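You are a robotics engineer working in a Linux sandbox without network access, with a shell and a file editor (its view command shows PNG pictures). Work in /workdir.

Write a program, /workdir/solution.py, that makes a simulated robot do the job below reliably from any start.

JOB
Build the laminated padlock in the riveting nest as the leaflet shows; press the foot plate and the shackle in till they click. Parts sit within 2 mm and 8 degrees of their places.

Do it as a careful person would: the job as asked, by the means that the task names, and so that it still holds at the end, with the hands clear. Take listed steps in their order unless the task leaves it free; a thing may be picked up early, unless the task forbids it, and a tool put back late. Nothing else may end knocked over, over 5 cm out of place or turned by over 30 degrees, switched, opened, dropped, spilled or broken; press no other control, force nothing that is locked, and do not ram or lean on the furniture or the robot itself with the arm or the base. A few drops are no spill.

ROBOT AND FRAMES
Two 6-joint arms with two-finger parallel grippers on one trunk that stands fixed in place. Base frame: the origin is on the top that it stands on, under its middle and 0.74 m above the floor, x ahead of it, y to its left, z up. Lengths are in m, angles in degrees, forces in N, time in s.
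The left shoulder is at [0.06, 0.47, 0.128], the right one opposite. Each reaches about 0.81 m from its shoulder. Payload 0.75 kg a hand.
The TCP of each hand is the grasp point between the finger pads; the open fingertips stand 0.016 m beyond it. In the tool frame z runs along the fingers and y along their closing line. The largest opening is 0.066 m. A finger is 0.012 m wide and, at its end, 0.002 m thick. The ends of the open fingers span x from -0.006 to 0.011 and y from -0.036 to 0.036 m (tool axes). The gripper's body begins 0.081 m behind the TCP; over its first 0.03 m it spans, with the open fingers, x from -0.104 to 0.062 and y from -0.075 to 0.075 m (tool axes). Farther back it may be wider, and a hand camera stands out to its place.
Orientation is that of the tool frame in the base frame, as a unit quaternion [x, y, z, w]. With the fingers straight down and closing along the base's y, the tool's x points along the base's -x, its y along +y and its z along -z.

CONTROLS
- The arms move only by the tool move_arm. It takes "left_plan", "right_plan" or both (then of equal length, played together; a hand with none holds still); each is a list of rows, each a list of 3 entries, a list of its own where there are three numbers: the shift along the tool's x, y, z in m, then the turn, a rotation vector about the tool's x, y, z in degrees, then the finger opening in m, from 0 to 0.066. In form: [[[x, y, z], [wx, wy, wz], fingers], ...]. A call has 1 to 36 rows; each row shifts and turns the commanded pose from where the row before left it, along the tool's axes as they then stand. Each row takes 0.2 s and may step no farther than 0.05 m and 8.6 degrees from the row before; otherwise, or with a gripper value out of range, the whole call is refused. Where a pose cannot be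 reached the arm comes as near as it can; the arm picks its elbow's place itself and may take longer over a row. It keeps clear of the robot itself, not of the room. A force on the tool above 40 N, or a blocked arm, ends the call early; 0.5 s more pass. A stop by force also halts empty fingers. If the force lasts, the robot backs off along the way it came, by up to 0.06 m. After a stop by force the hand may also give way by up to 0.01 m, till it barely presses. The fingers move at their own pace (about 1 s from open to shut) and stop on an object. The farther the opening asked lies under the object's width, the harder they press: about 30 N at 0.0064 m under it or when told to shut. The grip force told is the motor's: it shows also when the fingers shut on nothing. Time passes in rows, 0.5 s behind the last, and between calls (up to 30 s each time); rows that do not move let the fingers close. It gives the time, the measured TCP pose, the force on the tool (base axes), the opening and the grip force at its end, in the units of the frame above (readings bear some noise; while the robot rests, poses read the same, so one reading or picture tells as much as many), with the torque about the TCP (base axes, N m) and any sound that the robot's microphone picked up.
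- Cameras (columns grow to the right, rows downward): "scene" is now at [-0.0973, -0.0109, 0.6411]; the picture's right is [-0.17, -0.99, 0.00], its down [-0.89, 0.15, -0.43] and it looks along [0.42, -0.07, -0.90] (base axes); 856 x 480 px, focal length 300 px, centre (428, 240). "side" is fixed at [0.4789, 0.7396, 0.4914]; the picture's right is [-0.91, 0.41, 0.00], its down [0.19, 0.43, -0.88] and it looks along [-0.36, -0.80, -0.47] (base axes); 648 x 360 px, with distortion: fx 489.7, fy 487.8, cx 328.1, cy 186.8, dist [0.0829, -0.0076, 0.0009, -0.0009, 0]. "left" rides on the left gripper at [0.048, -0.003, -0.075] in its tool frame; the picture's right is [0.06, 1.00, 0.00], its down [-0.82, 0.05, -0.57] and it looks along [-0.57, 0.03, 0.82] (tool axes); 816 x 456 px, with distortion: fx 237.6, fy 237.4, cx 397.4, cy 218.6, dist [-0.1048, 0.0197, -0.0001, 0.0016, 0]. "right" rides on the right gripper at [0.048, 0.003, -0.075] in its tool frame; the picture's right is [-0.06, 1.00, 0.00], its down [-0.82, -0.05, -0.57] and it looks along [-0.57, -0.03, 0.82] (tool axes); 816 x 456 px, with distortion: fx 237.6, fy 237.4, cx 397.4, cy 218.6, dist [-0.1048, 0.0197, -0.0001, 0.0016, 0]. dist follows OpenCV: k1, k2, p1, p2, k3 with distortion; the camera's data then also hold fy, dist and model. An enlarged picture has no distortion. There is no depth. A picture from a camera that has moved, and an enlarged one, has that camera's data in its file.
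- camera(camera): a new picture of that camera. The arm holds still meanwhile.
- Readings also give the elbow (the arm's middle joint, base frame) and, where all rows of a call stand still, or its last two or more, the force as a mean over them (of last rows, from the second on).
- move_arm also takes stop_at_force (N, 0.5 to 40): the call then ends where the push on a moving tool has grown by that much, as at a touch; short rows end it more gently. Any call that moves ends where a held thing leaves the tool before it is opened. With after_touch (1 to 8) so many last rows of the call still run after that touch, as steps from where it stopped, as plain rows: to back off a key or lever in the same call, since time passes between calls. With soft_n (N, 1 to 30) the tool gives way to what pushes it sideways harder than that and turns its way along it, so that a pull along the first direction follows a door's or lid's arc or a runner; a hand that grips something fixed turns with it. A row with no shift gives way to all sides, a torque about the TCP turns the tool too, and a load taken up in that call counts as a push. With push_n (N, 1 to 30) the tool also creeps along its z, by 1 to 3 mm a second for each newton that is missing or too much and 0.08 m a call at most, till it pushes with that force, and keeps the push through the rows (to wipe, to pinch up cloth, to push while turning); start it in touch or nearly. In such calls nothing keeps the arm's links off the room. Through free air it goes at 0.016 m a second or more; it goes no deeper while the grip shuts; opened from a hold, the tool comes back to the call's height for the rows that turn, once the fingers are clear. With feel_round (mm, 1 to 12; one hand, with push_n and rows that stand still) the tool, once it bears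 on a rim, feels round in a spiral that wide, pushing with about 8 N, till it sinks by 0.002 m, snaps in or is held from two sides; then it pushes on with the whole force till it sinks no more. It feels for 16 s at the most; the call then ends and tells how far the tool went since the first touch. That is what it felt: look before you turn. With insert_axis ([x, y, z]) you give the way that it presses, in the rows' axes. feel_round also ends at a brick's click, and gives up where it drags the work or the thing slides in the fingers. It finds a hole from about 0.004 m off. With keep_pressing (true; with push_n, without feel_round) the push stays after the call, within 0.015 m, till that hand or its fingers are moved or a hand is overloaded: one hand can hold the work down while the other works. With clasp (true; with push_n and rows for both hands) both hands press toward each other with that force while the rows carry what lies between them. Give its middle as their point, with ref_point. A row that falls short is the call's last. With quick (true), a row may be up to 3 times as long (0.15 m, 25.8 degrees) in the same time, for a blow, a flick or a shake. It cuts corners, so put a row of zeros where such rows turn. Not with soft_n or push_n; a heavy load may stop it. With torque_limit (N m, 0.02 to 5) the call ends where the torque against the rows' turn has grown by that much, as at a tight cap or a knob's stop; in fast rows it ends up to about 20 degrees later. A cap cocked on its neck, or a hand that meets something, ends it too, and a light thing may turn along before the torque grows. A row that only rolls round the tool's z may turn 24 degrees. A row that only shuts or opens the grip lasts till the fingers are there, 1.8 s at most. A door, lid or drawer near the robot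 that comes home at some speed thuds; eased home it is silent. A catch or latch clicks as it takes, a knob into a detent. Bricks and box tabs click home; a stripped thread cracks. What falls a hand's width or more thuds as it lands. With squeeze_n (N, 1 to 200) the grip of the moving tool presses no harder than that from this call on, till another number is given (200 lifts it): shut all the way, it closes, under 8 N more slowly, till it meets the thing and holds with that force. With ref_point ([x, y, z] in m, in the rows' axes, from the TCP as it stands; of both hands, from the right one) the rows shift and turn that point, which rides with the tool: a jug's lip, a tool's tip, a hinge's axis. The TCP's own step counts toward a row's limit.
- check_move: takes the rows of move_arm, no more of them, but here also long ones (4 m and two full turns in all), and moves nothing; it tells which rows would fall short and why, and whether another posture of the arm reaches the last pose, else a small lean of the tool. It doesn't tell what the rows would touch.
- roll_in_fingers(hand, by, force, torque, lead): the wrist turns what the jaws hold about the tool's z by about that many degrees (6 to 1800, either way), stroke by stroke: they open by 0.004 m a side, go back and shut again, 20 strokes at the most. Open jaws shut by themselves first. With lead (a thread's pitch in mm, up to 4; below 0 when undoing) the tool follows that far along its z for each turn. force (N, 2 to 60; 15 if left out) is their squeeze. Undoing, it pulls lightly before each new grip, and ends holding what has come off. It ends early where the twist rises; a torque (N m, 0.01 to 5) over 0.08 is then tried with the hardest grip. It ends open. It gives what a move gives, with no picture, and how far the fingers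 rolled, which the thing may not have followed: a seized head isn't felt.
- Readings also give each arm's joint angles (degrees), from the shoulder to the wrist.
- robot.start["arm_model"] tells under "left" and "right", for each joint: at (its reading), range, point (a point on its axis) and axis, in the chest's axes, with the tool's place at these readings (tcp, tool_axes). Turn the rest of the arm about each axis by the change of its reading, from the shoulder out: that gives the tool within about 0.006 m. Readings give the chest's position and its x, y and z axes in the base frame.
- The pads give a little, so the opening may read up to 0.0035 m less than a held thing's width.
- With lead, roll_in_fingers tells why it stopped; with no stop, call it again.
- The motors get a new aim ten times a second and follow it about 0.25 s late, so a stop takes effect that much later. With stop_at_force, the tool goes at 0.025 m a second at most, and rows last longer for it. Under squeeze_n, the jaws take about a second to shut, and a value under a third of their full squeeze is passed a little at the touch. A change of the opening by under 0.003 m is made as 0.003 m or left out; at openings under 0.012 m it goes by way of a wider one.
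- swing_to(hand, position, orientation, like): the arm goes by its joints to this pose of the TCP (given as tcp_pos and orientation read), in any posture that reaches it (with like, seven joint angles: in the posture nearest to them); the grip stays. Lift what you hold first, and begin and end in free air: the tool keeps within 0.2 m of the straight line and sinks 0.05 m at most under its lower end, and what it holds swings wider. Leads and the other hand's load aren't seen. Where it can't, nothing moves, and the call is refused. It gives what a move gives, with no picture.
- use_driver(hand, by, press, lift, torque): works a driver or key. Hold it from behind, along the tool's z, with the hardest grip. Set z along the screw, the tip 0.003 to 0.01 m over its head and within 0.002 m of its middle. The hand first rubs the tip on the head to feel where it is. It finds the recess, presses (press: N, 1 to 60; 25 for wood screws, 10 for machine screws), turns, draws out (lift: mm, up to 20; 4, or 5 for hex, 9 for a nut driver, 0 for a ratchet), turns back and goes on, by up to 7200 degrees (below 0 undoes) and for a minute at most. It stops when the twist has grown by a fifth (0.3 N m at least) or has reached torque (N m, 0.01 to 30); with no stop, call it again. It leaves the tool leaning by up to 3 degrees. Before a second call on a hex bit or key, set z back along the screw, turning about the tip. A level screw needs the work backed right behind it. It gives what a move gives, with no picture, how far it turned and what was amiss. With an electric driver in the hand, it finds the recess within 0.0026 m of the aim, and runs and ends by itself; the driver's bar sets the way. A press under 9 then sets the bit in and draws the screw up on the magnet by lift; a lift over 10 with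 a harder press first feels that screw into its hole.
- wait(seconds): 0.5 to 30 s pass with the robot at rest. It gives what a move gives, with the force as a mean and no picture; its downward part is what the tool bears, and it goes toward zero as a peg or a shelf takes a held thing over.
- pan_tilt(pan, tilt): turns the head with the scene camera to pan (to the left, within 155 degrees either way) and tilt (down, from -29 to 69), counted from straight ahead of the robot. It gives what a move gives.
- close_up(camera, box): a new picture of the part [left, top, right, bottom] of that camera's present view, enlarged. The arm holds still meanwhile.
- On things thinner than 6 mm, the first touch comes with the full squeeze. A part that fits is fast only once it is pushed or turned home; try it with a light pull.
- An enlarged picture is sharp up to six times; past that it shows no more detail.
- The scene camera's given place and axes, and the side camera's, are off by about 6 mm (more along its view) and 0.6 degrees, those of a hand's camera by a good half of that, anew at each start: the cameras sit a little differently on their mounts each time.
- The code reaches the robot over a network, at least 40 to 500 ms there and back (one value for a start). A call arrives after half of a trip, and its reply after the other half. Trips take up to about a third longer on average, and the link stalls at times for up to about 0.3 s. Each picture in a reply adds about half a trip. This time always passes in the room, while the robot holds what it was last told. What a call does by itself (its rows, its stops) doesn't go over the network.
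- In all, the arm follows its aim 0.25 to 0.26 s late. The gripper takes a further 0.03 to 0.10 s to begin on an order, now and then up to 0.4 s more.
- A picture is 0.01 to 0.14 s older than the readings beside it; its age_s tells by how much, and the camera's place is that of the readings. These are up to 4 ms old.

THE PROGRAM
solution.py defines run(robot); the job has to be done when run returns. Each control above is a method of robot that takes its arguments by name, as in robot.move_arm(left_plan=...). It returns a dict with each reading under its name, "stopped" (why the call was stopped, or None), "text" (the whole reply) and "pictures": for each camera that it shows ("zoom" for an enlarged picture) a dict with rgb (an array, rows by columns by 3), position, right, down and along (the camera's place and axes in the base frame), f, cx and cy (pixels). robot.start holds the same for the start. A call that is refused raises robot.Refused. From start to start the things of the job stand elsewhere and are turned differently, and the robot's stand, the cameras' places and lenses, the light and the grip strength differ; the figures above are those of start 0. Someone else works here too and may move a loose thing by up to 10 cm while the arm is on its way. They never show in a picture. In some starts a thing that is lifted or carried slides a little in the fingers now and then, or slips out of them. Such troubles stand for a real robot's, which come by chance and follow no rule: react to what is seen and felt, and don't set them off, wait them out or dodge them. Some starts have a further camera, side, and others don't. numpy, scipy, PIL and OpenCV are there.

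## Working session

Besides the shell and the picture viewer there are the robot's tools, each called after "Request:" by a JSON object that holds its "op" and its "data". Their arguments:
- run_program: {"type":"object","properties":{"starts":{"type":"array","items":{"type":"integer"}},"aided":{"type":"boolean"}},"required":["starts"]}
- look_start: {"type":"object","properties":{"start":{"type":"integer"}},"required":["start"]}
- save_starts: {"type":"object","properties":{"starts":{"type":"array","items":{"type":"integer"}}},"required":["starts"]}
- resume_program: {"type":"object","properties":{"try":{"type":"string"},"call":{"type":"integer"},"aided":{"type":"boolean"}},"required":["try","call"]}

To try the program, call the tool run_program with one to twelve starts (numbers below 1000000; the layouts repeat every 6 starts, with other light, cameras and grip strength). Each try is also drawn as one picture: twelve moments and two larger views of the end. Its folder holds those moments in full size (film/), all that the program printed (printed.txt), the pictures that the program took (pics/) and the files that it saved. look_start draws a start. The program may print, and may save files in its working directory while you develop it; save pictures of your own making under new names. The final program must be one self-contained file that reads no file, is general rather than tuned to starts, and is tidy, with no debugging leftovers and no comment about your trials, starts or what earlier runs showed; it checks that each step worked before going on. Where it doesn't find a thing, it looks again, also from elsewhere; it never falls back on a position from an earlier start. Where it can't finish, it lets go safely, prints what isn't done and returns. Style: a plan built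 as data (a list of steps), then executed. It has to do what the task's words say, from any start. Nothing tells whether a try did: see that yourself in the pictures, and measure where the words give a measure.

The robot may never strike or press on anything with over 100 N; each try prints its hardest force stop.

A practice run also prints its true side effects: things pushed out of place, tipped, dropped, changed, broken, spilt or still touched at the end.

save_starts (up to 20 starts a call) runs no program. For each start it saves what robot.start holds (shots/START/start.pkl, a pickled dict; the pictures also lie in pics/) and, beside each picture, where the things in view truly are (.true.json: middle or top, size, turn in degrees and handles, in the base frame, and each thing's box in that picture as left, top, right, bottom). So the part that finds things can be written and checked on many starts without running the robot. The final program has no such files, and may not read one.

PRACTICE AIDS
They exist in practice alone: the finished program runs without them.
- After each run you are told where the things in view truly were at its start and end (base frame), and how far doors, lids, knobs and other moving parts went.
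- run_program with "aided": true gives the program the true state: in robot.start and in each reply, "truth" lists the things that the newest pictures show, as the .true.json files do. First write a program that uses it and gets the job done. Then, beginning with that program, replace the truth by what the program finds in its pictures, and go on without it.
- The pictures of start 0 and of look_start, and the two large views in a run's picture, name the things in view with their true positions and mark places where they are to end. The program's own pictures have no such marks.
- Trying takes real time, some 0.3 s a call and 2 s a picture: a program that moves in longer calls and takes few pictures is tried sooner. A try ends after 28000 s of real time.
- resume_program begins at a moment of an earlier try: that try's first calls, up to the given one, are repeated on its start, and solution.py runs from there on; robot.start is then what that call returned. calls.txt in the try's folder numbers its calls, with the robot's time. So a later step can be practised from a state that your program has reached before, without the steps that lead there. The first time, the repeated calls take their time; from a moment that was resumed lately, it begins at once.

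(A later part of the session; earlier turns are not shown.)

```bash
cd /workdir && cat src/c_vision.py
```

```text
# ---------------------------------------------------------------- finding a shape in a picture

SEEN, PLAIN, SURE = 0.55, 0.7, 0.78     # scores of a thing that is there, shows well, needs no second try
HUES = {"blue": (218, 25, 0.4), "red": (0, 10, 0.42), "orange": (23, 10, 0.57),    # hue, its spread, strength
        "gold": (46, 14, 0.4), "wood": (33, 12, 0.35)}


def colour_match(rgb, colour):
    """How well pixels agree with a colour's name, from 0 to 1."""
    hue, strength, light = cv2.split(cv2.cvtColor(rgb.astype(np.float32), cv2.COLOR_RGB2HSV))
    if colour in HUES:
        middle, spread, least = HUES[colour]
        glare = np.clip((light - 205) / 40, 0, 1)
        return (np.exp(-0.5 * (wrap(hue - middle) / (spread + 8 * glare)) ** 4)
                * np.clip(1 + 7 * (strength - least + 0.2 * glare), 0, 1))
    if colour == "any":
        return np.ones_like(hue)
    return np.clip(2 - 7 * strength, 0, 1)


@dataclass
class Match:
    pose: np.ndarray
    score: float        # share of its edges that are there


def best_of(matches):
    return max(matches, key=lambda match: match.score)


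def ranked(matches):
    return sorted(matches, key=lambda match: -match.score)


class View:
    """An undistorted picture with its camera's pose. Solids, given by their corners, hide parts of it."""

    def __init__(self, picture, camera, solids=()):
        self.rgb, self.camera, self.solids = np.ascontiguousarray(picture["rgb"]), camera, solids
        self.focal, self.centre = picture["f"], np.array([picture["cx"], picture["cy"]], float)
        level = max(float(np.median(self.rgb)), 30.0)
        self.tone = cv2.GaussianBlur(np.sqrt(self.rgb.astype(np.float32) * (90 / level) + 6), (0, 0), 0.8)

    def hulls(self, solids):
        return [hull(carry(inverse(self.camera), solid)) for solid in [*self.solids, *solids]]

    def pixels(self, points):
        """Where points of the camera's frame show."""
        return points[..., :2] / points[..., 2:] * self.focal + self.centre

    def inside(self, pixels):
        return np.all((pixels > 2) & (pixels < np.array(self.rgb.shape[1::-1]) - 3), axis=-1)

    @staticmethod
    def sample(image, pixels):
        return cv2.remap(image, pixels.astype(np.float32), None, cv2.INTER_LINEAR,
                         borderMode=cv2.BORDER_REPLICATE)

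    def search(self, shape, guess, reach, yaws, cell, solids=(), count=1):
        """The best placings of a shape when a guess is shifted on the level and turned by these yaws."""
        level = upright(*carry(guess, (0, 0, shape.level)), yaw_of(guess))
        ahead_of_lens = inverse(self.camera) @ level
        eye = inverse(ahead_of_lens)[:3, 3]

        def flatten(points):
            return (eye - (points - eye) * eye[2] / (points[:, 2:] - eye[2]))[:, :2] / cell

        stencils, turns = [], [upright(yaw=yaw) @ inverse(level) @ guess for yaw in yaws]
        for turn in turns:
            points, along = shape.seen_from(carry(inverse(turn), eye))
            at, ahead = flatten(carry(turn, points)), flatten(carry(turn, points + 0.1 * along))
            normal = (unit(ahead - at) @ (1j, -1)) ** 2
            stencils.append((np.rint(at).astype(int), normal, np.rint(flatten(carry(turn, shape.spots))).astype(int)))
        pad = max(np.abs(np.vstack([at, spots])).max() for at, _, spots in stencils) + 1
        steps = np.ceil(np.broadcast_to(reach, 2) / cell).astype(int)
        x, y = np.meshgrid(*[np.arange(-half, half + 1) * cell for half in steps + pad])
        plane = carry(ahead_of_lens, np.dstack([x, y, 0 * x]))
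        pixels = self.pixels(plane)
        blur = 0.4 * cell * self.focal / ahead_of_lens[2, 3]
        tone = self.sample(cv2.GaussianBlur(self.tone, (0, 0), blur) if blur > 0.8 else self.tone, pixels)
        slope = ((np.gradient(tone, axis=1) + 1j * np.gradient(tone, axis=0)) ** 2).sum(axis=2)
        shown = self.inside(pixels) & ~hidden(plane.reshape(-1, 3), self.hulls(solids)).reshape(x.shape)
        slope *= shown / (np.abs(slope) + 0.06)
        field = cv2.GaussianBlur(np.dstack([slope.real, slope.imag]).astype(np.float32), (0, 0), 0.8)
        tint = np.where(shown, colour_match(self.sample(self.rgb, pixels), shape.colour), 0.5)
        scores, (across, along) = [], 2 * steps + 1
        for at, normal, spots in stencils:
            stencil = np.zeros((2 * pad + 1, 2 * pad + 1, 2), np.float32)
            np.add.at(stencil, (at[:, 1] + pad, at[:, 0] + pad), np.c_[normal.real, normal.imag] / max(len(at), 60))
            colour = np.mean([tint[v:v + along, u:u + across] for u, v in spots + pad], axis=0)
            scores.append(cv2.matchTemplate(field, stencil, cv2.TM_CCORR) * (0.4 + 0.6 * colour))
        scores, found = np.array(scores), []
        apart = int(min(shape.size[:2]) / 2 / cell)
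        for _ in range(count):
            k, v, u = np.unravel_index(np.argmax(scores), scores.shape)
            found.append(Match(level @ upright(*((u, v) - steps) * cell) @ turns[k], float(scores[k, v, u])))
            scores[:, max(v - apart, 0):v + apart + 1, max(u - apart, 0):u + apart + 1] = 0
        return found

    def edge_offsets(self, pixels, normals, reach):
        """Distance along each normal to the likeliest edge, and how plain that edge is."""
        steps = np.arange(-reach - 1, reach + 2)
        line = pixels[:, None] + normals[:, None] * steps[:, None]
        tone = sum(self.sample(self.tone, line + k * normals[:, None, ::-1] * (1, -1)) for k in (-2, 0, 2))
        slope = np.linalg.norm(tone[:, 2:] - tone[:, :-2], axis=2) / 6
        before, here, after = slope[:, :-2], slope[:, 1:-1], slope[:, 2:]
        peaks = np.sqrt(here) * (here > before) * (here >= after)
        best = np.argmax(peaks * np.exp(-0.5 * (steps[2:-2] / (0.6 * reach)) ** 2), axis=1)
        a, b, c, peak = (values[np.arange(len(best)), best] for values in (before, here, after, peaks))
        offset = steps[2:-2][best] + np.clip(0.5 * (a - c) / np.minimum(a - 2 * b + c, -1e-6), -0.5, 0.5)
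        return offset, (peak > 0) * b ** 2 / (b ** 2 + 0.1 ** 2)

    def fit(self, shape, guess, spread, solids=(), tries=24):
        """The best fit of a shape's edges near a guess.

        spread tells how far the guess may be off: three lengths and three angles in its own frame.
        """
        guess, hulls = inverse(self.camera) @ guess, self.hulls(solids)
        dice, middle = np.random.default_rng(0), np.array([0, 0, shape.level])
        ray = unit(inverse(guess)[:3, 3] - middle)
        best = Match(guess, 0.0)
        for k in range(tries):
            chance = dice.normal(size=6) * spread * (0.7 if k else 0)
            start = guess @ frame(middle + ray * chance[2] + np.r_[np.clip(chance[:2], -0.6, 0.6), 0], chance[3:])
            match = self.refine(shape, start @ frame(-middle), guess, spread, (2.5, 1.2, 0.7)[k % 3], hulls)
            best = best_of([best, match])
        return Match(self.camera @ best.pose, best.score)

    def locate(self, shape, guesses, spread, reach, turn, solids=()):
        """Fits a shape at the first guess, and searches ever more widely round all of them while that is poor."""
        yaws, cell = np.arange(-turn, turn + 1, 3), 1.0 if shape.large else 0.6
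        match = self.fit(shape, guesses[0], spread, solids)
        for group in (guesses[:1], guesses[1:]):
            if match.score < SURE:
                rough = ranked(self.search(shape, guess, reach, yaws, cell, solids)[0] for guess in group)
                match = best_of([match, *(self.fit(shape, found.pose, spread, solids) for found in rough[:4])])
        return self.vetted(shape, match)

    def sweep(self, shape, place, reach):
        """The likeliest poses of a shape that has fallen near a place, lying any way and on anything."""
        yaws, cell = (np.arange(0, 360, 6), 1.5) if shape.large else (np.arange(0, 360, 15), 1.0)
        rough = []
        for tilt, z in product(range(0, 91, 15), (0, 16, 32, 48)):
            for way in np.linspace(0, 180, max(1, round(12 * np.sin(np.radians(tilt)))), endpoint=False):
                tipped = frame(turn=(0, tilt, 0)) @ upright(yaw=way)
                guess = upright(*place - carry(tipped, (0, 0, shape.level))[:2], z - lowest(tipped, shape.skin))
                rough += self.search(shape, guess @ tipped, reach, yaws, cell, count=2)
        return ranked(self.vetted(shape, self.fit(shape, found.pose, (5, 5, 5, 7, 7, 7), tries=12))
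                      for found in ranked(rough)[:30])

    def confirm(self, shape, match, other):
        """A match from another view, fitted in this one, with the mean of both scores."""
        guesses = [at_height(match.pose, other.camera[:3, 3], match.pose[2, 3] + rise) for rise in (0, 4, -4, 8, -8)]
        again = self.locate(shape, guesses, (3, 3, 3, 4, 4, 4), 5, 3)
        return Match(again.pose, (match.score + again.score) / 2)

    def vetted(self, shape, match):
        """The match, marked down if the shape doesn't have its own colour there."""
        spots = self.pixels(carry(inverse(self.camera) @ match.pose, shape.spots))
        tint = np.mean(colour_match(self.sample(self.rgb, spots[None]), shape.colour))
        return Match(match.pose, match.score * min(1.0, 0.5 + float(tint)))

    def refine(self, shape, pose, guess, spread, slack, hulls):
        """Draws a shape's edges onto those within slack of them. Poses are in the camera's frame."""
        stiffness = np.diag(1 / np.array(spread, float) ** 2)
        scale = self.focal / pose[2, 3]
        for reach in np.rint(np.geomspace(max(slack * scale, 4), 3, 7)).astype(int):
            points, along = shape.seen_from(inverse(pose)[:3, 3])
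            seen = carry(pose, points)
            keep = self.inside(self.pixels(seen)) & ~hidden(seen, hulls)
            if keep.sum() < 16:
                return Match(guess, 0.0)
            points, along = points[keep], along[keep]
            pixels = self.pixels(seen[keep])
            normals = unit(self.pixels(carry(pose, points + 0.01 * along)) - pixels)[:, ::-1] * (1, -1)
            offset, plain = self.edge_offsets(pixels, normals, reach)
            targets = pixels + normals * offset[:, None]
            for _ in range(3):
                seen = carry(pose, points)
                miss = ((targets - self.pixels(seen)) * normals).sum(axis=1)
                pull = np.c_[normals, -(normals * seen[:, :2]).sum(axis=1) / seen[:, 2]]
                pull = (pull * self.focal / seen[:, 2:]) @ pose[:3, :3]
                jacobian = np.c_[pull, np.radians(np.cross(points, pull))]
                noise = max(reach / 3, 0.1 * scale)
                weight = plain / (1 + (miss / noise) ** 2) ** 2 / (3 * noise) ** 2
                step = np.linalg.solve(jacobian.T @ (jacobian * weight[:, None]) + stiffness,
                                       jacobian.T @ (weight * miss) - stiffness @ twist(inverse(guess) @ pose))
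                pose = pose @ frame(step[:3], step[3:])
        strain = np.sum((twist(inverse(guess) @ pose) / spread) ** 2)
        return Match(pose, float(np.mean(plain * np.exp(-(miss / max(1.3, 0.25 * scale)) ** 2)) - 0.003 * strain))
```

```bash
cd /workdir && cat src/d_arm.py
```

```text
# ---------------------------------------------------------------- the robot

HAND = frame((2.5, 0, 16), (180, 0, 0))     # the hand's frame in the tool's
WIDE = 66.0
BODY = np.array([(x, side * y, z) for x, y in ((-104, 20), (-20, 75), (20, 75), (64, 25))
                 for side in (1, -1) for z in (97, 200)], float)


class Setback(Exception):
    """A step didn't work and may be tried again."""


class Unreachable(Setback):
    """The arm can't take up a pose."""


class Link:
    """The robot with its latest readings."""

    def __init__(self, robot):
        self.robot, self.state, self.clicks = robot, dict(robot.start), 0

    def call(self, control, **arguments):
        try:
            reply = getattr(self.robot, control)(**arguments)
        except self.robot.Refused as refusal:
            raise Unreachable(str(refusal)) from None
        self.state.update(reply)
        self.clicks += any(sound in str(reply.get("heard")) for sound in ("snap", "click"))
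        return reply

    def close_up(self, camera, lens, points):
        """An enlarged picture that takes in these points of the camera's frame."""
        matrix = np.array([[lens["f"], 0, lens["cx"]], [0, lens.get("fy", lens["f"]), lens["cy"]], [0, 0, 1]])
        bent = np.array(lens.get("dist", np.zeros(5)), float)
        pixels = cv2.projectPoints(points, np.zeros(3), np.zeros(3), matrix, bent)[0][:, 0]
        size = np.array(lens["rgb"].shape[1::-1], float) - 1
        half = size / 2 * np.clip((np.ptp(pixels, axis=0) / size).max(), 1 / 6, 0.95)
        middle = np.clip((pixels.min(axis=0) + pixels.max(axis=0)) / 2, half, size - half)
        box = np.maximum(np.r_[middle - half, middle + half], 0).tolist()
        return self.call("close_up", camera=camera, box=box)["pictures"]["zoom"]


def camera_pose(picture):
    return from_axes(np.c_[picture["right"], picture["down"], picture["along"]],
                     1000 * np.array(picture["position"]))


class Chain:
    """Where an arm's six joints put its hand."""
    JOINTS = [0, 1, 3, 4, 5, 6]

    def __init__(self, model, chest):
        self.home = np.array(model["at"])[self.JOINTS]
        self.low, self.high = np.array(model["range"])[self.JOINTS].T
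        self.points = 1000 * (np.array(model["point"])[self.JOINTS] + chest)
        self.axes = unit(np.array(model["axis"])[self.JOINTS])
        self.hand = from_axes(np.array(model["tool_axes"]).T, 1000 * (np.array(model["tcp"]) + chest)) @ HAND

    def pose_and_rates(self, angles):
        pose, axes, points = np.eye(4), [], []
        for axis, point, turn in zip(self.axes, self.points, angles - self.home):
            axes.append(pose[:3, :3] @ axis)
            points.append(carry(pose, point))
            joint = frame(turn=axis * turn)
            joint[:3, 3] = point - joint[:3, :3] @ point
            pose = pose @ joint
        pose = pose @ self.hand
        return pose, np.c_[np.radians(np.cross(axes, pose[:3, 3] - points)), axes].T

    def pose(self, angles):
        return self.pose_and_rates(angles)[0]

    def solve(self, goal, angles):
        for _ in range(40):
            pose, rates = self.pose_and_rates(angles)
            step = np.linalg.solve(rates.T @ rates + 1e-4 * np.eye(6), rates.T @ gap(pose, goal))
            angles = angles + step / max(1, np.abs(step).max() / 20)
            if np.abs(step).max() < 1e-4:
                break
        return angles

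    def permits(self, angles):
        """Whether all joints are well within their stops, with the wrist bent."""
        return np.all((angles > self.low + 4) & (angles < self.high - 4)) and angles[4] > 15

    def polar(self, pose):
        """Bearing and distance of a pose, seen from the shoulder."""
        x, y = pose[:2, 3] - self.points[0, :2]
        return np.degrees(np.arctan2(y, x)), np.hypot(x, y)


class Arm:
    """One arm with its camera.

    Its joints sag, and stick till their aim is some way ahead of them. The arm keeps track of
    both, and of what its readings are off by, so that moves are given as true poses.
    """
    STILL = np.array([0.03, 0.04, 0.06, 0.15, 0.1, 0.15])       # smaller joint moves are left out
    RUN_UP = np.array([0.7, -1.3, -1.3, 0, 0, 1.5])             # enough to get every joint sliding
    DOUBT = np.array([2, 0.7, 0.7, 3, 3, 3, 1, 1, 1.5, 0.6, 0.6, 0.6, 6, 6, 4])

    def __init__(self, link, name):
        self.link, self.name, self.side = link, name, 1 if name == "left" else -1
        self.chain = Chain(link.state["arm_model"][name], np.array(link.state["chest position"]))
        self.lens = link.state["pictures"][name]
        self.mount = inverse(self.reading()) @ camera_pose(self.lens)
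        self.error = np.zeros(15)       # of the six joints, the hand's pose and the shoulder's place
        self.sightings = []
        self.lead = np.zeros((2, 6))    # what each joint needs beyond the rule, going down and going up
        self.opening, self.gripped = WIDE, 0.0      # the opening asked for, and the width of what it holds
        self.aim = self.aim_for(self.angles(), np.zeros(6))
        self.origin = self.pose()       # where its last swing began

    def reading(self):
        state = self.link.state
        return from_axes(Rotation.from_quat(state[self.name + "_orientation"]).as_matrix(),
                         1000 * np.array(state[self.name + "_tcp_pos"])) @ HAND

    def angles(self):
        return self.chain.solve(self.reading(), np.array(self.link.state[self.name + "_joint angles"])[Chain.JOINTS])

    def width(self):
        return 1000 * self.link.state[self.name + "_opening"]

    def pose(self, angles=None):
        joints, shift, turn, shoulder = np.split(self.error, [6, 9, 12])
        angles = self.angles() if angles is None else angles
        return frame(shoulder) @ self.chain.pose(angles + joints) @ frame(shift, turn)

    def solve(self, goal):
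        """The joint readings that bring the hand to a pose."""
        joints, shift, turn, shoulder = np.split(self.error, [6, 9, 12])
        bearing = self.chain.polar(goal)[0]
        waist, roll = np.sign(self.chain.axes[[0, 5], 2]) * (bearing, wrap(yaw_of(goal) - bearing - 180))
        goal = frame(-shoulder) @ goal @ inverse(frame(shift, turn))
        return self.chain.solve(goal, np.array([waist, 10, 100, 0, 70, roll])) - joints

    def learn(self, seen, truly, spread):
        """Takes in that what it sees at one pose truly stands at another, within this spread."""
        self.sightings.append((self.angles(), inverse(self.pose()) @ seen, truly, np.array(spread, float)))
        for _ in range(3):
            rows, misses = [np.diag(1 / self.DOUBT)], [-self.error / self.DOUBT]
            for angles, from_hand, place, allowed in self.sightings:
                hand = self.pose(angles)
                rates = np.c_[self.chain.pose_and_rates(angles + self.error[:6])[1],
                              np.kron(np.eye(2), hand[:3, :3]), np.eye(6, 3)]
                rates[:3] += np.radians(np.cross(rates[3:].T, hand[:3, :3] @ from_hand[:3, 3])).T
                miss = gap(hand @ from_hand, place)
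                weight = 1 / np.sqrt(allowed ** 2 + (miss / 2) ** 2)
                rows.append(rates * weight[:, None])
                misses.append(miss * weight)
            self.error = self.error + np.linalg.lstsq(np.vstack(rows), np.hstack(misses), rcond=None)[0]

    def aim_for(self, angles, sense):
        """The aim that brings each joint to its angle going up (1) or down (-1), or holds it there (0)."""
        sag = -self.chain.pose_and_rates(angles)[1][2] * (0, 0.125, 0.09, 0, 0, 0)
        slack = np.array([0.17, 0.05, 0.05, 0.12, 0.15, 0.2]) + 0.6 * np.abs(sag)
        return angles - sag + sense * slack + ((1 - sense) * self.lead[0] + (1 + sense) * self.lead[1]) / 2

    def swing(self, aim):
        if np.any((aim < self.chain.low) | (aim > self.chain.high)):
            raise Unreachable("a joint would pass its stop")
        tool, self.origin = self.chain.pose(aim) @ inverse(HAND), self.pose()
        stopped = self.link.call("swing_to", hand=self.name, position=(tool[:3, 3] / 1000).tolist(),
                                 orientation=Rotation.from_matrix(tool[:3, :3]).as_quat().tolist(),
                                 like=np.insert(aim, 2, 0).tolist())["stopped"]
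        self.aim = self.angles() if stopped else aim
        if self.gripped and self.width() < max(self.gripped - 2, 0.3):
            self.grip(0)
            if not self.gripped:
                raise Setback("it slipped out of the fingers")
        return stopped

    def go(self, angles, free=True):
        """Brings the joints to these readings. In free air it learns from how far they miss."""
        way = angles - self.angles()
        sense = np.sign(way) * (np.abs(way) > self.STILL)
        stopped = self.swing(self.aim_for(angles, sense))
        if free and not stopped:
            miss = np.clip(angles - self.angles(), -0.5, 0.5) * (np.abs(way) > 0.3)
            self.lead += 0.4 * miss * np.array([sense < 0, sense > 0])

    def move(self, goal, free=True):
        self.go(self.solve(goal), free)

    def rest(self):
        """Takes the strain off all joints where they stand."""
        self.swing(self.aim_for(self.angles(), np.zeros(6)))

    def land(self, goal, within, tries=4):
        """Comes down to a pose with a run-up, till it is within these distances along the hand's axes."""
        angles = self.solve(goal)
        rates, run_up = self.chain.pose_and_rates(angles)[1], self.RUN_UP.copy()
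        run_up[3:5] = -np.linalg.solve(rates[:2, 3:5], rates[:2] @ run_up)
        run_up *= max(1.0, 11 / max(rates[2] @ run_up, 4))
        for _ in range(tries):
            self.go(angles + run_up)
            self.go(angles)
            miss = twist(inverse(goal) @ self.pose())[:3]
            if np.all(np.abs(miss) < within):
                break
        return miss

    def lowered(self, angles, by):
        """The readings with the hand that much lower by the shoulder alone."""
        return angles - np.eye(6)[1] * by / self.chain.pose_and_rates(angles)[1][2, 1]

    def sink(self, by):
        """Moves down by the shoulder alone, which keeps the hand on its way better than all joints do."""
        self.swing(self.aim_for(self.lowered(self.angles(), by), np.eye(6)[1] * np.sign(by)))

    def shake(self, radius, press=0.0):
        """Runs the fingertips twice round a small level circle, pressing down by so much."""
        middle, aims = self.lowered(self.angles(), press), []
        rates = np.linalg.norm(self.chain.pose_and_rates(middle)[1][:2], axis=0) + 1e-6
        for k in range(17):
            way = np.array([np.cos(k * np.pi / 4), 0, 0, 0, np.sin(k * np.pi / 4), 0]) * (k < 16)
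            aims.append(self.aim_for(middle + way * radius / rates, way + np.eye(6)[1] * np.sign(press)))
        tools = [self.chain.pose(aim) for aim in [self.aim, *aims]]
        self.rows([twist(HAND @ inverse(before) @ after @ inverse(HAND)) for before, after in zip(tools, tools[1:])])
        self.aim = aims[-1]

    def rows(self, steps, **options):
        """Plays shifts and turns, given in the tool's axes."""
        plan = [[(step[:3] / 1000).tolist(), step[3:].tolist(), self.opening / 1000] for step in steps]
        self.link.call("move_arm", **{self.name + "_plan": plan}, **options)

    def grip(self, opening, **options):
        self.opening = float(np.clip(opening, 0, WIDE))
        self.rows(np.zeros((1, 6)), **options)
        self.gripped = self.width() if opening == 0 and self.width() > 0.3 else 0.0

    def look(self, points):
        """A close-up of points given in the base frame."""
        picture = self.link.close_up(self.name, self.lens, carry(inverse(self.pose() @ self.mount), points))
        return View(picture, self.pose() @ self.mount,
                    [carry(self.pose(), finger(self.width(), side, 0.7)) for side in (1, -1)])

    def find_fingers(self):
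        """Measures where the camera sits from how it sees the open fingers."""
        shape, hand = fingers(self.width()), self.pose()
        view = self.look(carry(hand, corners((-15, -45, -5), (10, 45, 20))))
        view.solids = []
        rough = ranked(view.search(shape, hand @ upright(z=z), 13, [0], 0.5)[0] for z in range(-16, 17, 2))
        match = best_of(view.fit(shape, found.pose, (2, 2, 2, 0.7, 0.7, 0.7), tries=12) for found in rough[:6])
        if match.score < 0.85:
            raise Setback("the camera doesn't make out the fingers")
        self.mount = inverse(match.pose) @ view.camera
```

```bash
cd /workdir && sed -n 1,330p src/e_job.py
```

```text
# ---------------------------------------------------------------- the plan

@dataclass
class Step:
    action: str
    kind: str = ""
    z: float = 0.0          # height of the part's underside when it is home
    x: float = 0.0          # its place along the lock
    square: bool = False    # first centre what stands in the plate below
    shake: bool = False     # centre what stands in this plate before letting go


PLAN = [
    Step("survey"),
    Step("calibrate"),
    Step("put", "bumper", 14),
    Step("put", "foot plate", 16.5),
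    Step("press", "foot plate", 16.5),
    Step("put", "bore plate", 20.5),
    Step("put", "bore plate", 24.5),
    Step("put", "core", 20.5),
    Step("put", "bore plate", 28.5, shake=True),
    Step("put", "bore plate", 32.5),
    Step("put", "latch plate", 36.5),
    Step("put", "cam", 36.5),
    Step("put", "dog", 36.5, x=10.4),
    Step("put", "dog", 36.5, x=-10.4),
    Step("put", "latch plate", 40.5, square=True, shake=True),
    Step("put", "latch plate", 44.5),
    Step("put", "shackle plate", 48.5),
    Step("put", "shackle plate", 52.5),
    Step("put", "shackle", 38),
    Step("press", "shackle", 38),
    Step("clear"),
]


# ---------------------------------------------------------------- how each part is handled

@dataclass(eq=False)
class Part:
    kind: str
    pose: np.ndarray
    fallen: bool = False    # it may lie any way near that pose

    def skin(self):
        return carry(self.pose, SHAPES[self.kind].skin)

    def solid(self, margin=0.5):
        return carry(self.pose, SHAPES[self.kind].box(margin))

    def body(self):
        """Like solid, without what stands out of its top."""
        shape = SHAPES[self.kind]
        return carry(self.pose, shape.box(0.5) * (1, 1, shape.level / shape.size[2]))

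    @property
    def floor(self):
        return min(0.0, self.skin()[:, 2].min())


@dataclass
class Grasp:
    hand: np.ndarray        # the hand's pose in the part's frame
    width: float
    builds: bool = True     # if not, the part is set down elsewhere and taken anew
    doubt: float = 0.0      # what speaks against it
    entry: float = 0.0      # the fingers come down this far beside the part and then slide onto it

    @property
    def opening(self):
        return min(self.width + 16, WIDE)

    @cached_property
    def tips(self):
        return slab(5, self.opening / 2 + 1.5, 0)

    def on(self, pose, floor):
        """Where the hand comes down and where it grips, for a part at this pose."""
        hands = [pose @ upright(y=aside) @ self.hand for aside in (self.entry, 0)]
        return [raised(hand, max(0, floor + 0.5 - lowest(hand, self.tips))) for hand in hands]


@dataclass
class Handling:
    grasps: list
    guide: str              # the thing that it goes into
    mouth: float            # the height at which its underside gets there
    within: float           # how closely it is aimed
    home: tuple             # how far under and over its place it may be seen when it is there
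    proud: float = 0.0      # how far it stands above its place till it is pressed
    squeeze: float = 200
    reversible: bool = False


def squarely(hand, width):
    return [Grasp(upright(yaw=flip) @ hand, width) for flip in (0, 180)]


def pinches(lines, width, most=132, side=0, shift=0, builds=False, doubt=0, entry=0):
    """Ways to close the fingers along each of these poses' y, leaning round it by up to so much."""
    leans, sides, shifts = range(-most, most + 1, 11), {0, side, -side}, {0, shift, -shift}
    return [Grasp(line @ frame(turn=(0, lean, 0)) @ frame((off, 0, 0), (tip, 0, 0)) @ upright(yaw=flip),
                  width, builds, doubt + abs(tip) / 3 + abs(off), entry)
            for line, lean, tip, off, flip in product(lines, leans, sides, shifts, (0, 180))]


def all_round(z, length, width):
    """Ways to take a small part across or along, squarely or askew."""
    return [grasp for yaw in (0, 25, -25, 90, 65, -65) for grasp in pinches(
        [upright(z=z, yaw=yaw)], width if abs(yaw) < 45 else length, side=12, shift=3.5, doubt=abs(wrap(yaw, 90)) / 4)]


PLATE = Handling(
    squarely(upright(z=0.5), 32)
    + pinches([upright(z=0.5)], 32, 99, side=6)
    + pinches([upright(x, 0, 0.5) for x in (18, -18)], 32, 99, side=6, doubt=4)
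    + [grasp for entry in (19, -19) for grasp in pinches([upright(z=0.5, yaw=90)], 64, 99, doubt=12, entry=entry)]
    + pinches([frame((x, y, 2), (90, 0, 0)) for x, y in ((22, 0), (-22, 0), (0, 8), (0, -8))], 4, 176, doubt=10),
    "nest", 60, 0.7, (-1.4, 2.7), reversible=True)
HANDLING = {
    "bumper": Handling(
        squarely(upright(z=6.5), 37) + pinches([upright(x, 0, 6.5) for x in (0, 18, -18)], 37)
        + pinches([upright(x, 0, 6.5, 90) for x in (33.5, -33.5)], 2, 33, doubt=4),
        "nest", 19, 0.6, (-2.5, 2.5), squeeze=15),
    "foot plate": Handling(
        squarely(upright(z=22, yaw=68.2), 58.4) + squarely(upright(z=22, yaw=-68.2), 58.4)
        + pinches([upright(z=0.7)], 32) + pinches([upright(x, 0, 25) for x in (25, -25)], 24.5, 99, doubt=4)
        + pinches([upright(0, y, 25, 90) for y in (10, -10)], 54.5, 99, doubt=4),
        "bumper", 26, 0.4, (-2, 3.7), proud=1.2),
    "bore plate": PLATE,
    "latch plate": PLATE,
    "shackle plate": PLATE,
    "core": Handling(squarely(upright(z=9.5), 19) + all_round(9.5, 14, 19), "bore plate", 28.5, 0.5, (-4, 4.5)),
    "cam": Handling(squarely(upright(z=5.5), 10) + all_round(5.5, 12, 10),
                    "latch plate", 40.5, 0.4, (-5, 3.7), reversible=True),
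    "dog": Handling(squarely(upright(1, 0, 5.5), 14) + all_round(5.5, 8, 14),
                    "latch plate", 40.5, 0.4, (-5, 3.7), reversible=True),
    "shackle": Handling(
        pinches([upright(z=60)], 9.5, 33, builds=True) + pinches([upright(z=42, yaw=90)], 49.5, 55, builds=True, doubt=25),
        "nest", 56.5, 0.6, (-2.5, 3.7), proud=1.2),
}


# ---------------------------------------------------------------- the bench

RACK, STAND = 18.0, 6.0     # heights at which the plates and the shackle wait
CLEAR = 130.0               # what is carried clears everything at this height
TILES = list(product((50, 280), (225, -225)))
RAILS = np.vstack([slab(2, 48, -3) + (17, 0, 0), slab(2, 48, -3) - (17, 0, 0), block(32, 48, -RACK, -6)])


def arm_base(x, y):
    """Points round an arm's foot and the box behind it."""
    box = [(x - back, y + side, z) for back in range(100, 201, 10) for side in (-65, 65) for z in (15, 50, 85)]
    return np.vstack([column(x, y, (110, 15, 90), (60, 105, 240)), box])


def waiting(kind):
    """The shape that a part has while it waits, and the heights at which it may lie."""
    if kind == "shackle":
        return SHAPES["stand"], [STAND]
    return SHAPES[kind], [RACK, 0.0] if HANDLING.get(kind) is PLATE else [0.0]


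def variants(pose, rises, lean):
    """A pose, and others that lie higher or lower and lean a little."""
    leans = [(0, 0, 0)] + [(lean * x, lean * y, 0) for x, y in ((1, 0), (-1, 0), (0, 1), (0, -1)) if lean]
    return [raised(pose, rise) @ frame(turn=turn) for rise in (0, *rises) for turn in leans]


def rests(parts):
    """Points on the racks and the stand that these parts wait on."""
    return [carry(part.pose, block(55, 25, -STAND, 17) if part.kind == "shackle" else RAILS)
            for part in parts if part.pose[2, 3] > 3]


def identify(views, counts, solids):
    """Finds so many parts of each kind in overviews of the bench, the large ones first."""
    found = []
    for large in (True, False):
        taken, candidates = solids + [part.solid(4) for part in found] + rests(found), []
        yaws, cell, count = (np.arange(0, 180, 6), 1.5, 6) if large else (np.arange(0, 180, 15), 1.0, 4)
        turns = np.arange(-6, 7, 3) if large else np.arange(-90, 90, 6)
        for (view, middle, reach), kind in product(views, +counts):
            shape, heights = waiting(kind)
            if shape.large != large:
                continue
            for rough in view.search(shape, upright(*middle, heights[0]), reach, yaws, cell, taken, count):
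                if rough.score > 0.2:
                    closer = view.search(shape, rough.pose, 5, turns, 0.55 * cell, taken)[0]
                    fitted = view.vetted(shape, view.fit(shape, closer.pose, (2, 2, 0.3, 0.2, 0.2, 3), taken, tries=2))
                    candidates.append(((closer.score + fitted.score) / 2, Part(kind, levelled(fitted.pose))))
        for score, part in sorted(candidates, key=lambda candidate: -candidate[0]):
            apart = all(np.hypot(*gap(part.pose, other.pose)[:2]) > (25 if large else 8) for other in found)
            if score > 0.52 and apart and sum(other.kind == part.kind for other in found) < counts[part.kind]:
                found.append(part)
    return found


def clearance(poses, opening, points):
    """The least distance between points and a hand at these poses."""
    solids = [hull(solid) for solid in (finger(opening, 1), finger(opening, -1), BODY)]
    return min(outside(carry(inverse(pose), points), faces).min() for pose in poses for faces in solids)


def resting(kind, grasp):
    """The pose in which a part held so can be set on the bench, as upright as the hand's body lets it."""
    points = np.vstack([SHAPES[kind].skin, carry(grasp.hand, grasp.tips)])
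    axis = unit(np.cross(grasp.hand[:3, 2], (0, 0, 1)))
    poses = (frame(turn=axis * angle) for angle in range(0, 180, 3))
    poses = (raised(pose, 0.3 - lowest(pose, points)) for pose in poses)
    return next(pose for pose in poses if lowest(pose @ grasp.hand, BODY) > 13)


def turned_up(kind, pose):
    """The pose with the other face up, if that is more upright and the part is the same both ways."""
    if HANDLING[kind].reversible and tilt_of(pose) > 90:
        return pose @ frame((0, 0, SHAPES[kind].size[2]), (180, 0, 0))
    return pose


# ---------------------------------------------------------------- the job

@dataclass
class Load:
    part: Part              # as it lay when it was taken
    grasp: Grasp
    held: np.ndarray        # its pose in the hand's frame


class Job:
    def __init__(self, robot):
        self.link = Link(robot)
        self.arms = [Arm(self.link, name) for name in ("left", "right")]
        self.arm, self.load = self.arms[0], None
        self.nest, self.loose, self.built, self.clicked = None, [], [], set()
        self.ghosts, self.tried = [], []    # parts that weren't where they seemed to be; poses of failed grips
        self.rests = []                     # points on the nest, the racks and the stand
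        self.posts = np.vstack([column(0, 0, (50, 15, 105), (25, 120, 300)),
                                *(arm_base(*arm.chain.points[0, :2]) for arm in self.arms)])

    def perform(self, step):
        """Carries out a step, starting afresh after a setback."""
        for attempt in range(8):
            try:
                if attempt:
                    self.clear()
                return getattr(self, step.action)(step, attempt)
            except Setback as trouble:
                print(f"{step.action} {step.kind}: {trouble}")
        raise Setback("tried too often")

    # moving about

    def obstacles(self, but=None):
        return np.vstack([self.posts, *self.rests] + [part.skin() for part in self.loose + self.built if part is not but])

    def allows(self, arm, pose, opening):
        """Whether an arm can take up a pose. The robot keeps off its posts going by its own readings."""
        angles = arm.solve(pose)
        return (arm.chain.permits(angles) and np.abs(gap(arm.pose(angles), pose)).max() < 0.1
                and clearance([arm.chain.pose(angles)], opening, self.posts) > 5)

    def travel(self, goal):
        """Goes up, across to above a pose and round the robot's own posts."""
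        arm = self.arm
        height = CLEAR + (max(0, -lowest(self.load.held, SHAPES[self.load.part.kind].skin)) if self.load else 0)
        if arm.pose()[2, 3] < height - 15:
            arm.move(raised(arm.pose(), height - arm.pose()[2, 3]))
        start, end = arm.angles(), arm.solve(raised(goal, max(0, height - goal[2, 3])))

        def room(*vias):
            stops = [start, *vias, end]
            path = np.vstack([np.linspace(a, b, 8)[1:-1] for a, b in zip(stops, stops[1:])])
            return clearance([arm.pose(angles) for angles in path], WIDE, self.posts)

        needed = min(25, clearance([arm.pose(start), arm.pose(end)], WIDE, self.posts) - 3)
        if room() < needed:
            vias = [(start + end) / 2 + (waist, 0, 0, 0, 0, share * (end - start)[5])
                    for waist in (0, 8, -8, 16, -16, 30, -30) for share in (0, 0.5, -0.5)]
            arm.go(max(vias, key=lambda via: min(room(via), needed + 15)))
        arm.go(end)

    def hover(self, hand):
        """Travels to where the camera has a good view of what a hand at this pose would grip."""
        self.travel(hand @ upright(10, 0, CLEAR - hand[2, 3]))

    def park(self):
        self.travel(upright(300, 470 * self.arm.side, 200, 180))

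    def use(self, arm):
        if arm is not self.arm:
            self.park()
            self.arm = arm

    def natural(self, pose):
        """The pose or its half turn, whichever has the camera's side toward the shoulder."""
        return facing(pose, self.arm.chain.polar(pose)[0] + 180)

    def clear(self, step=None, attempt=0):
        """Sets down what is held and takes both hands out of the way."""
        if self.load and self.arm.width() > 0.5:
            self.put_aside()
        elif self.load:
            back = gap(self.arm.pose(), self.arm.origin)[:3]
            lost = frame(unit(back) * min(np.linalg.norm(back) / 2, 45)) @ self.arm.pose() @ self.load.held
            self.loose.append(Part(self.load.part.kind, lost, fallen=True))
            self.load = None
        for self.arm in sorted(self.arms, key=lambda arm: arm is not self.arm):
            if self.arm.opening == 0:
                self.arm.grip(self.arm.width() + 10)
            self.park()
            self.arm.grip(WIDE)

    # looking

    def head_views(self, pan):
        self.link.call("pan_tilt", pan=pan, tilt=66)
        lens = self.link.call("camera", camera="scene")["pictures"]["scene"]
        for x, y in TILES:
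            tile = carry(inverse(camera_pose(lens)), corners((x - 140, y - 245, 0), (x + 140, y + 245, 0)))
            picture = self.link.close_up("scene", lens, tile)
            yield View(picture, camera_pose(picture)), (x, y), (130, 240)

    def hand_views(self):
        for arm, x, y in product(self.arms, (280, 130), (280, 90)):
            self.use(arm)
            self.travel(self.natural(upright(x, y * arm.side, 190, 90)))
            middle = (x - 20, y * arm.side)
```

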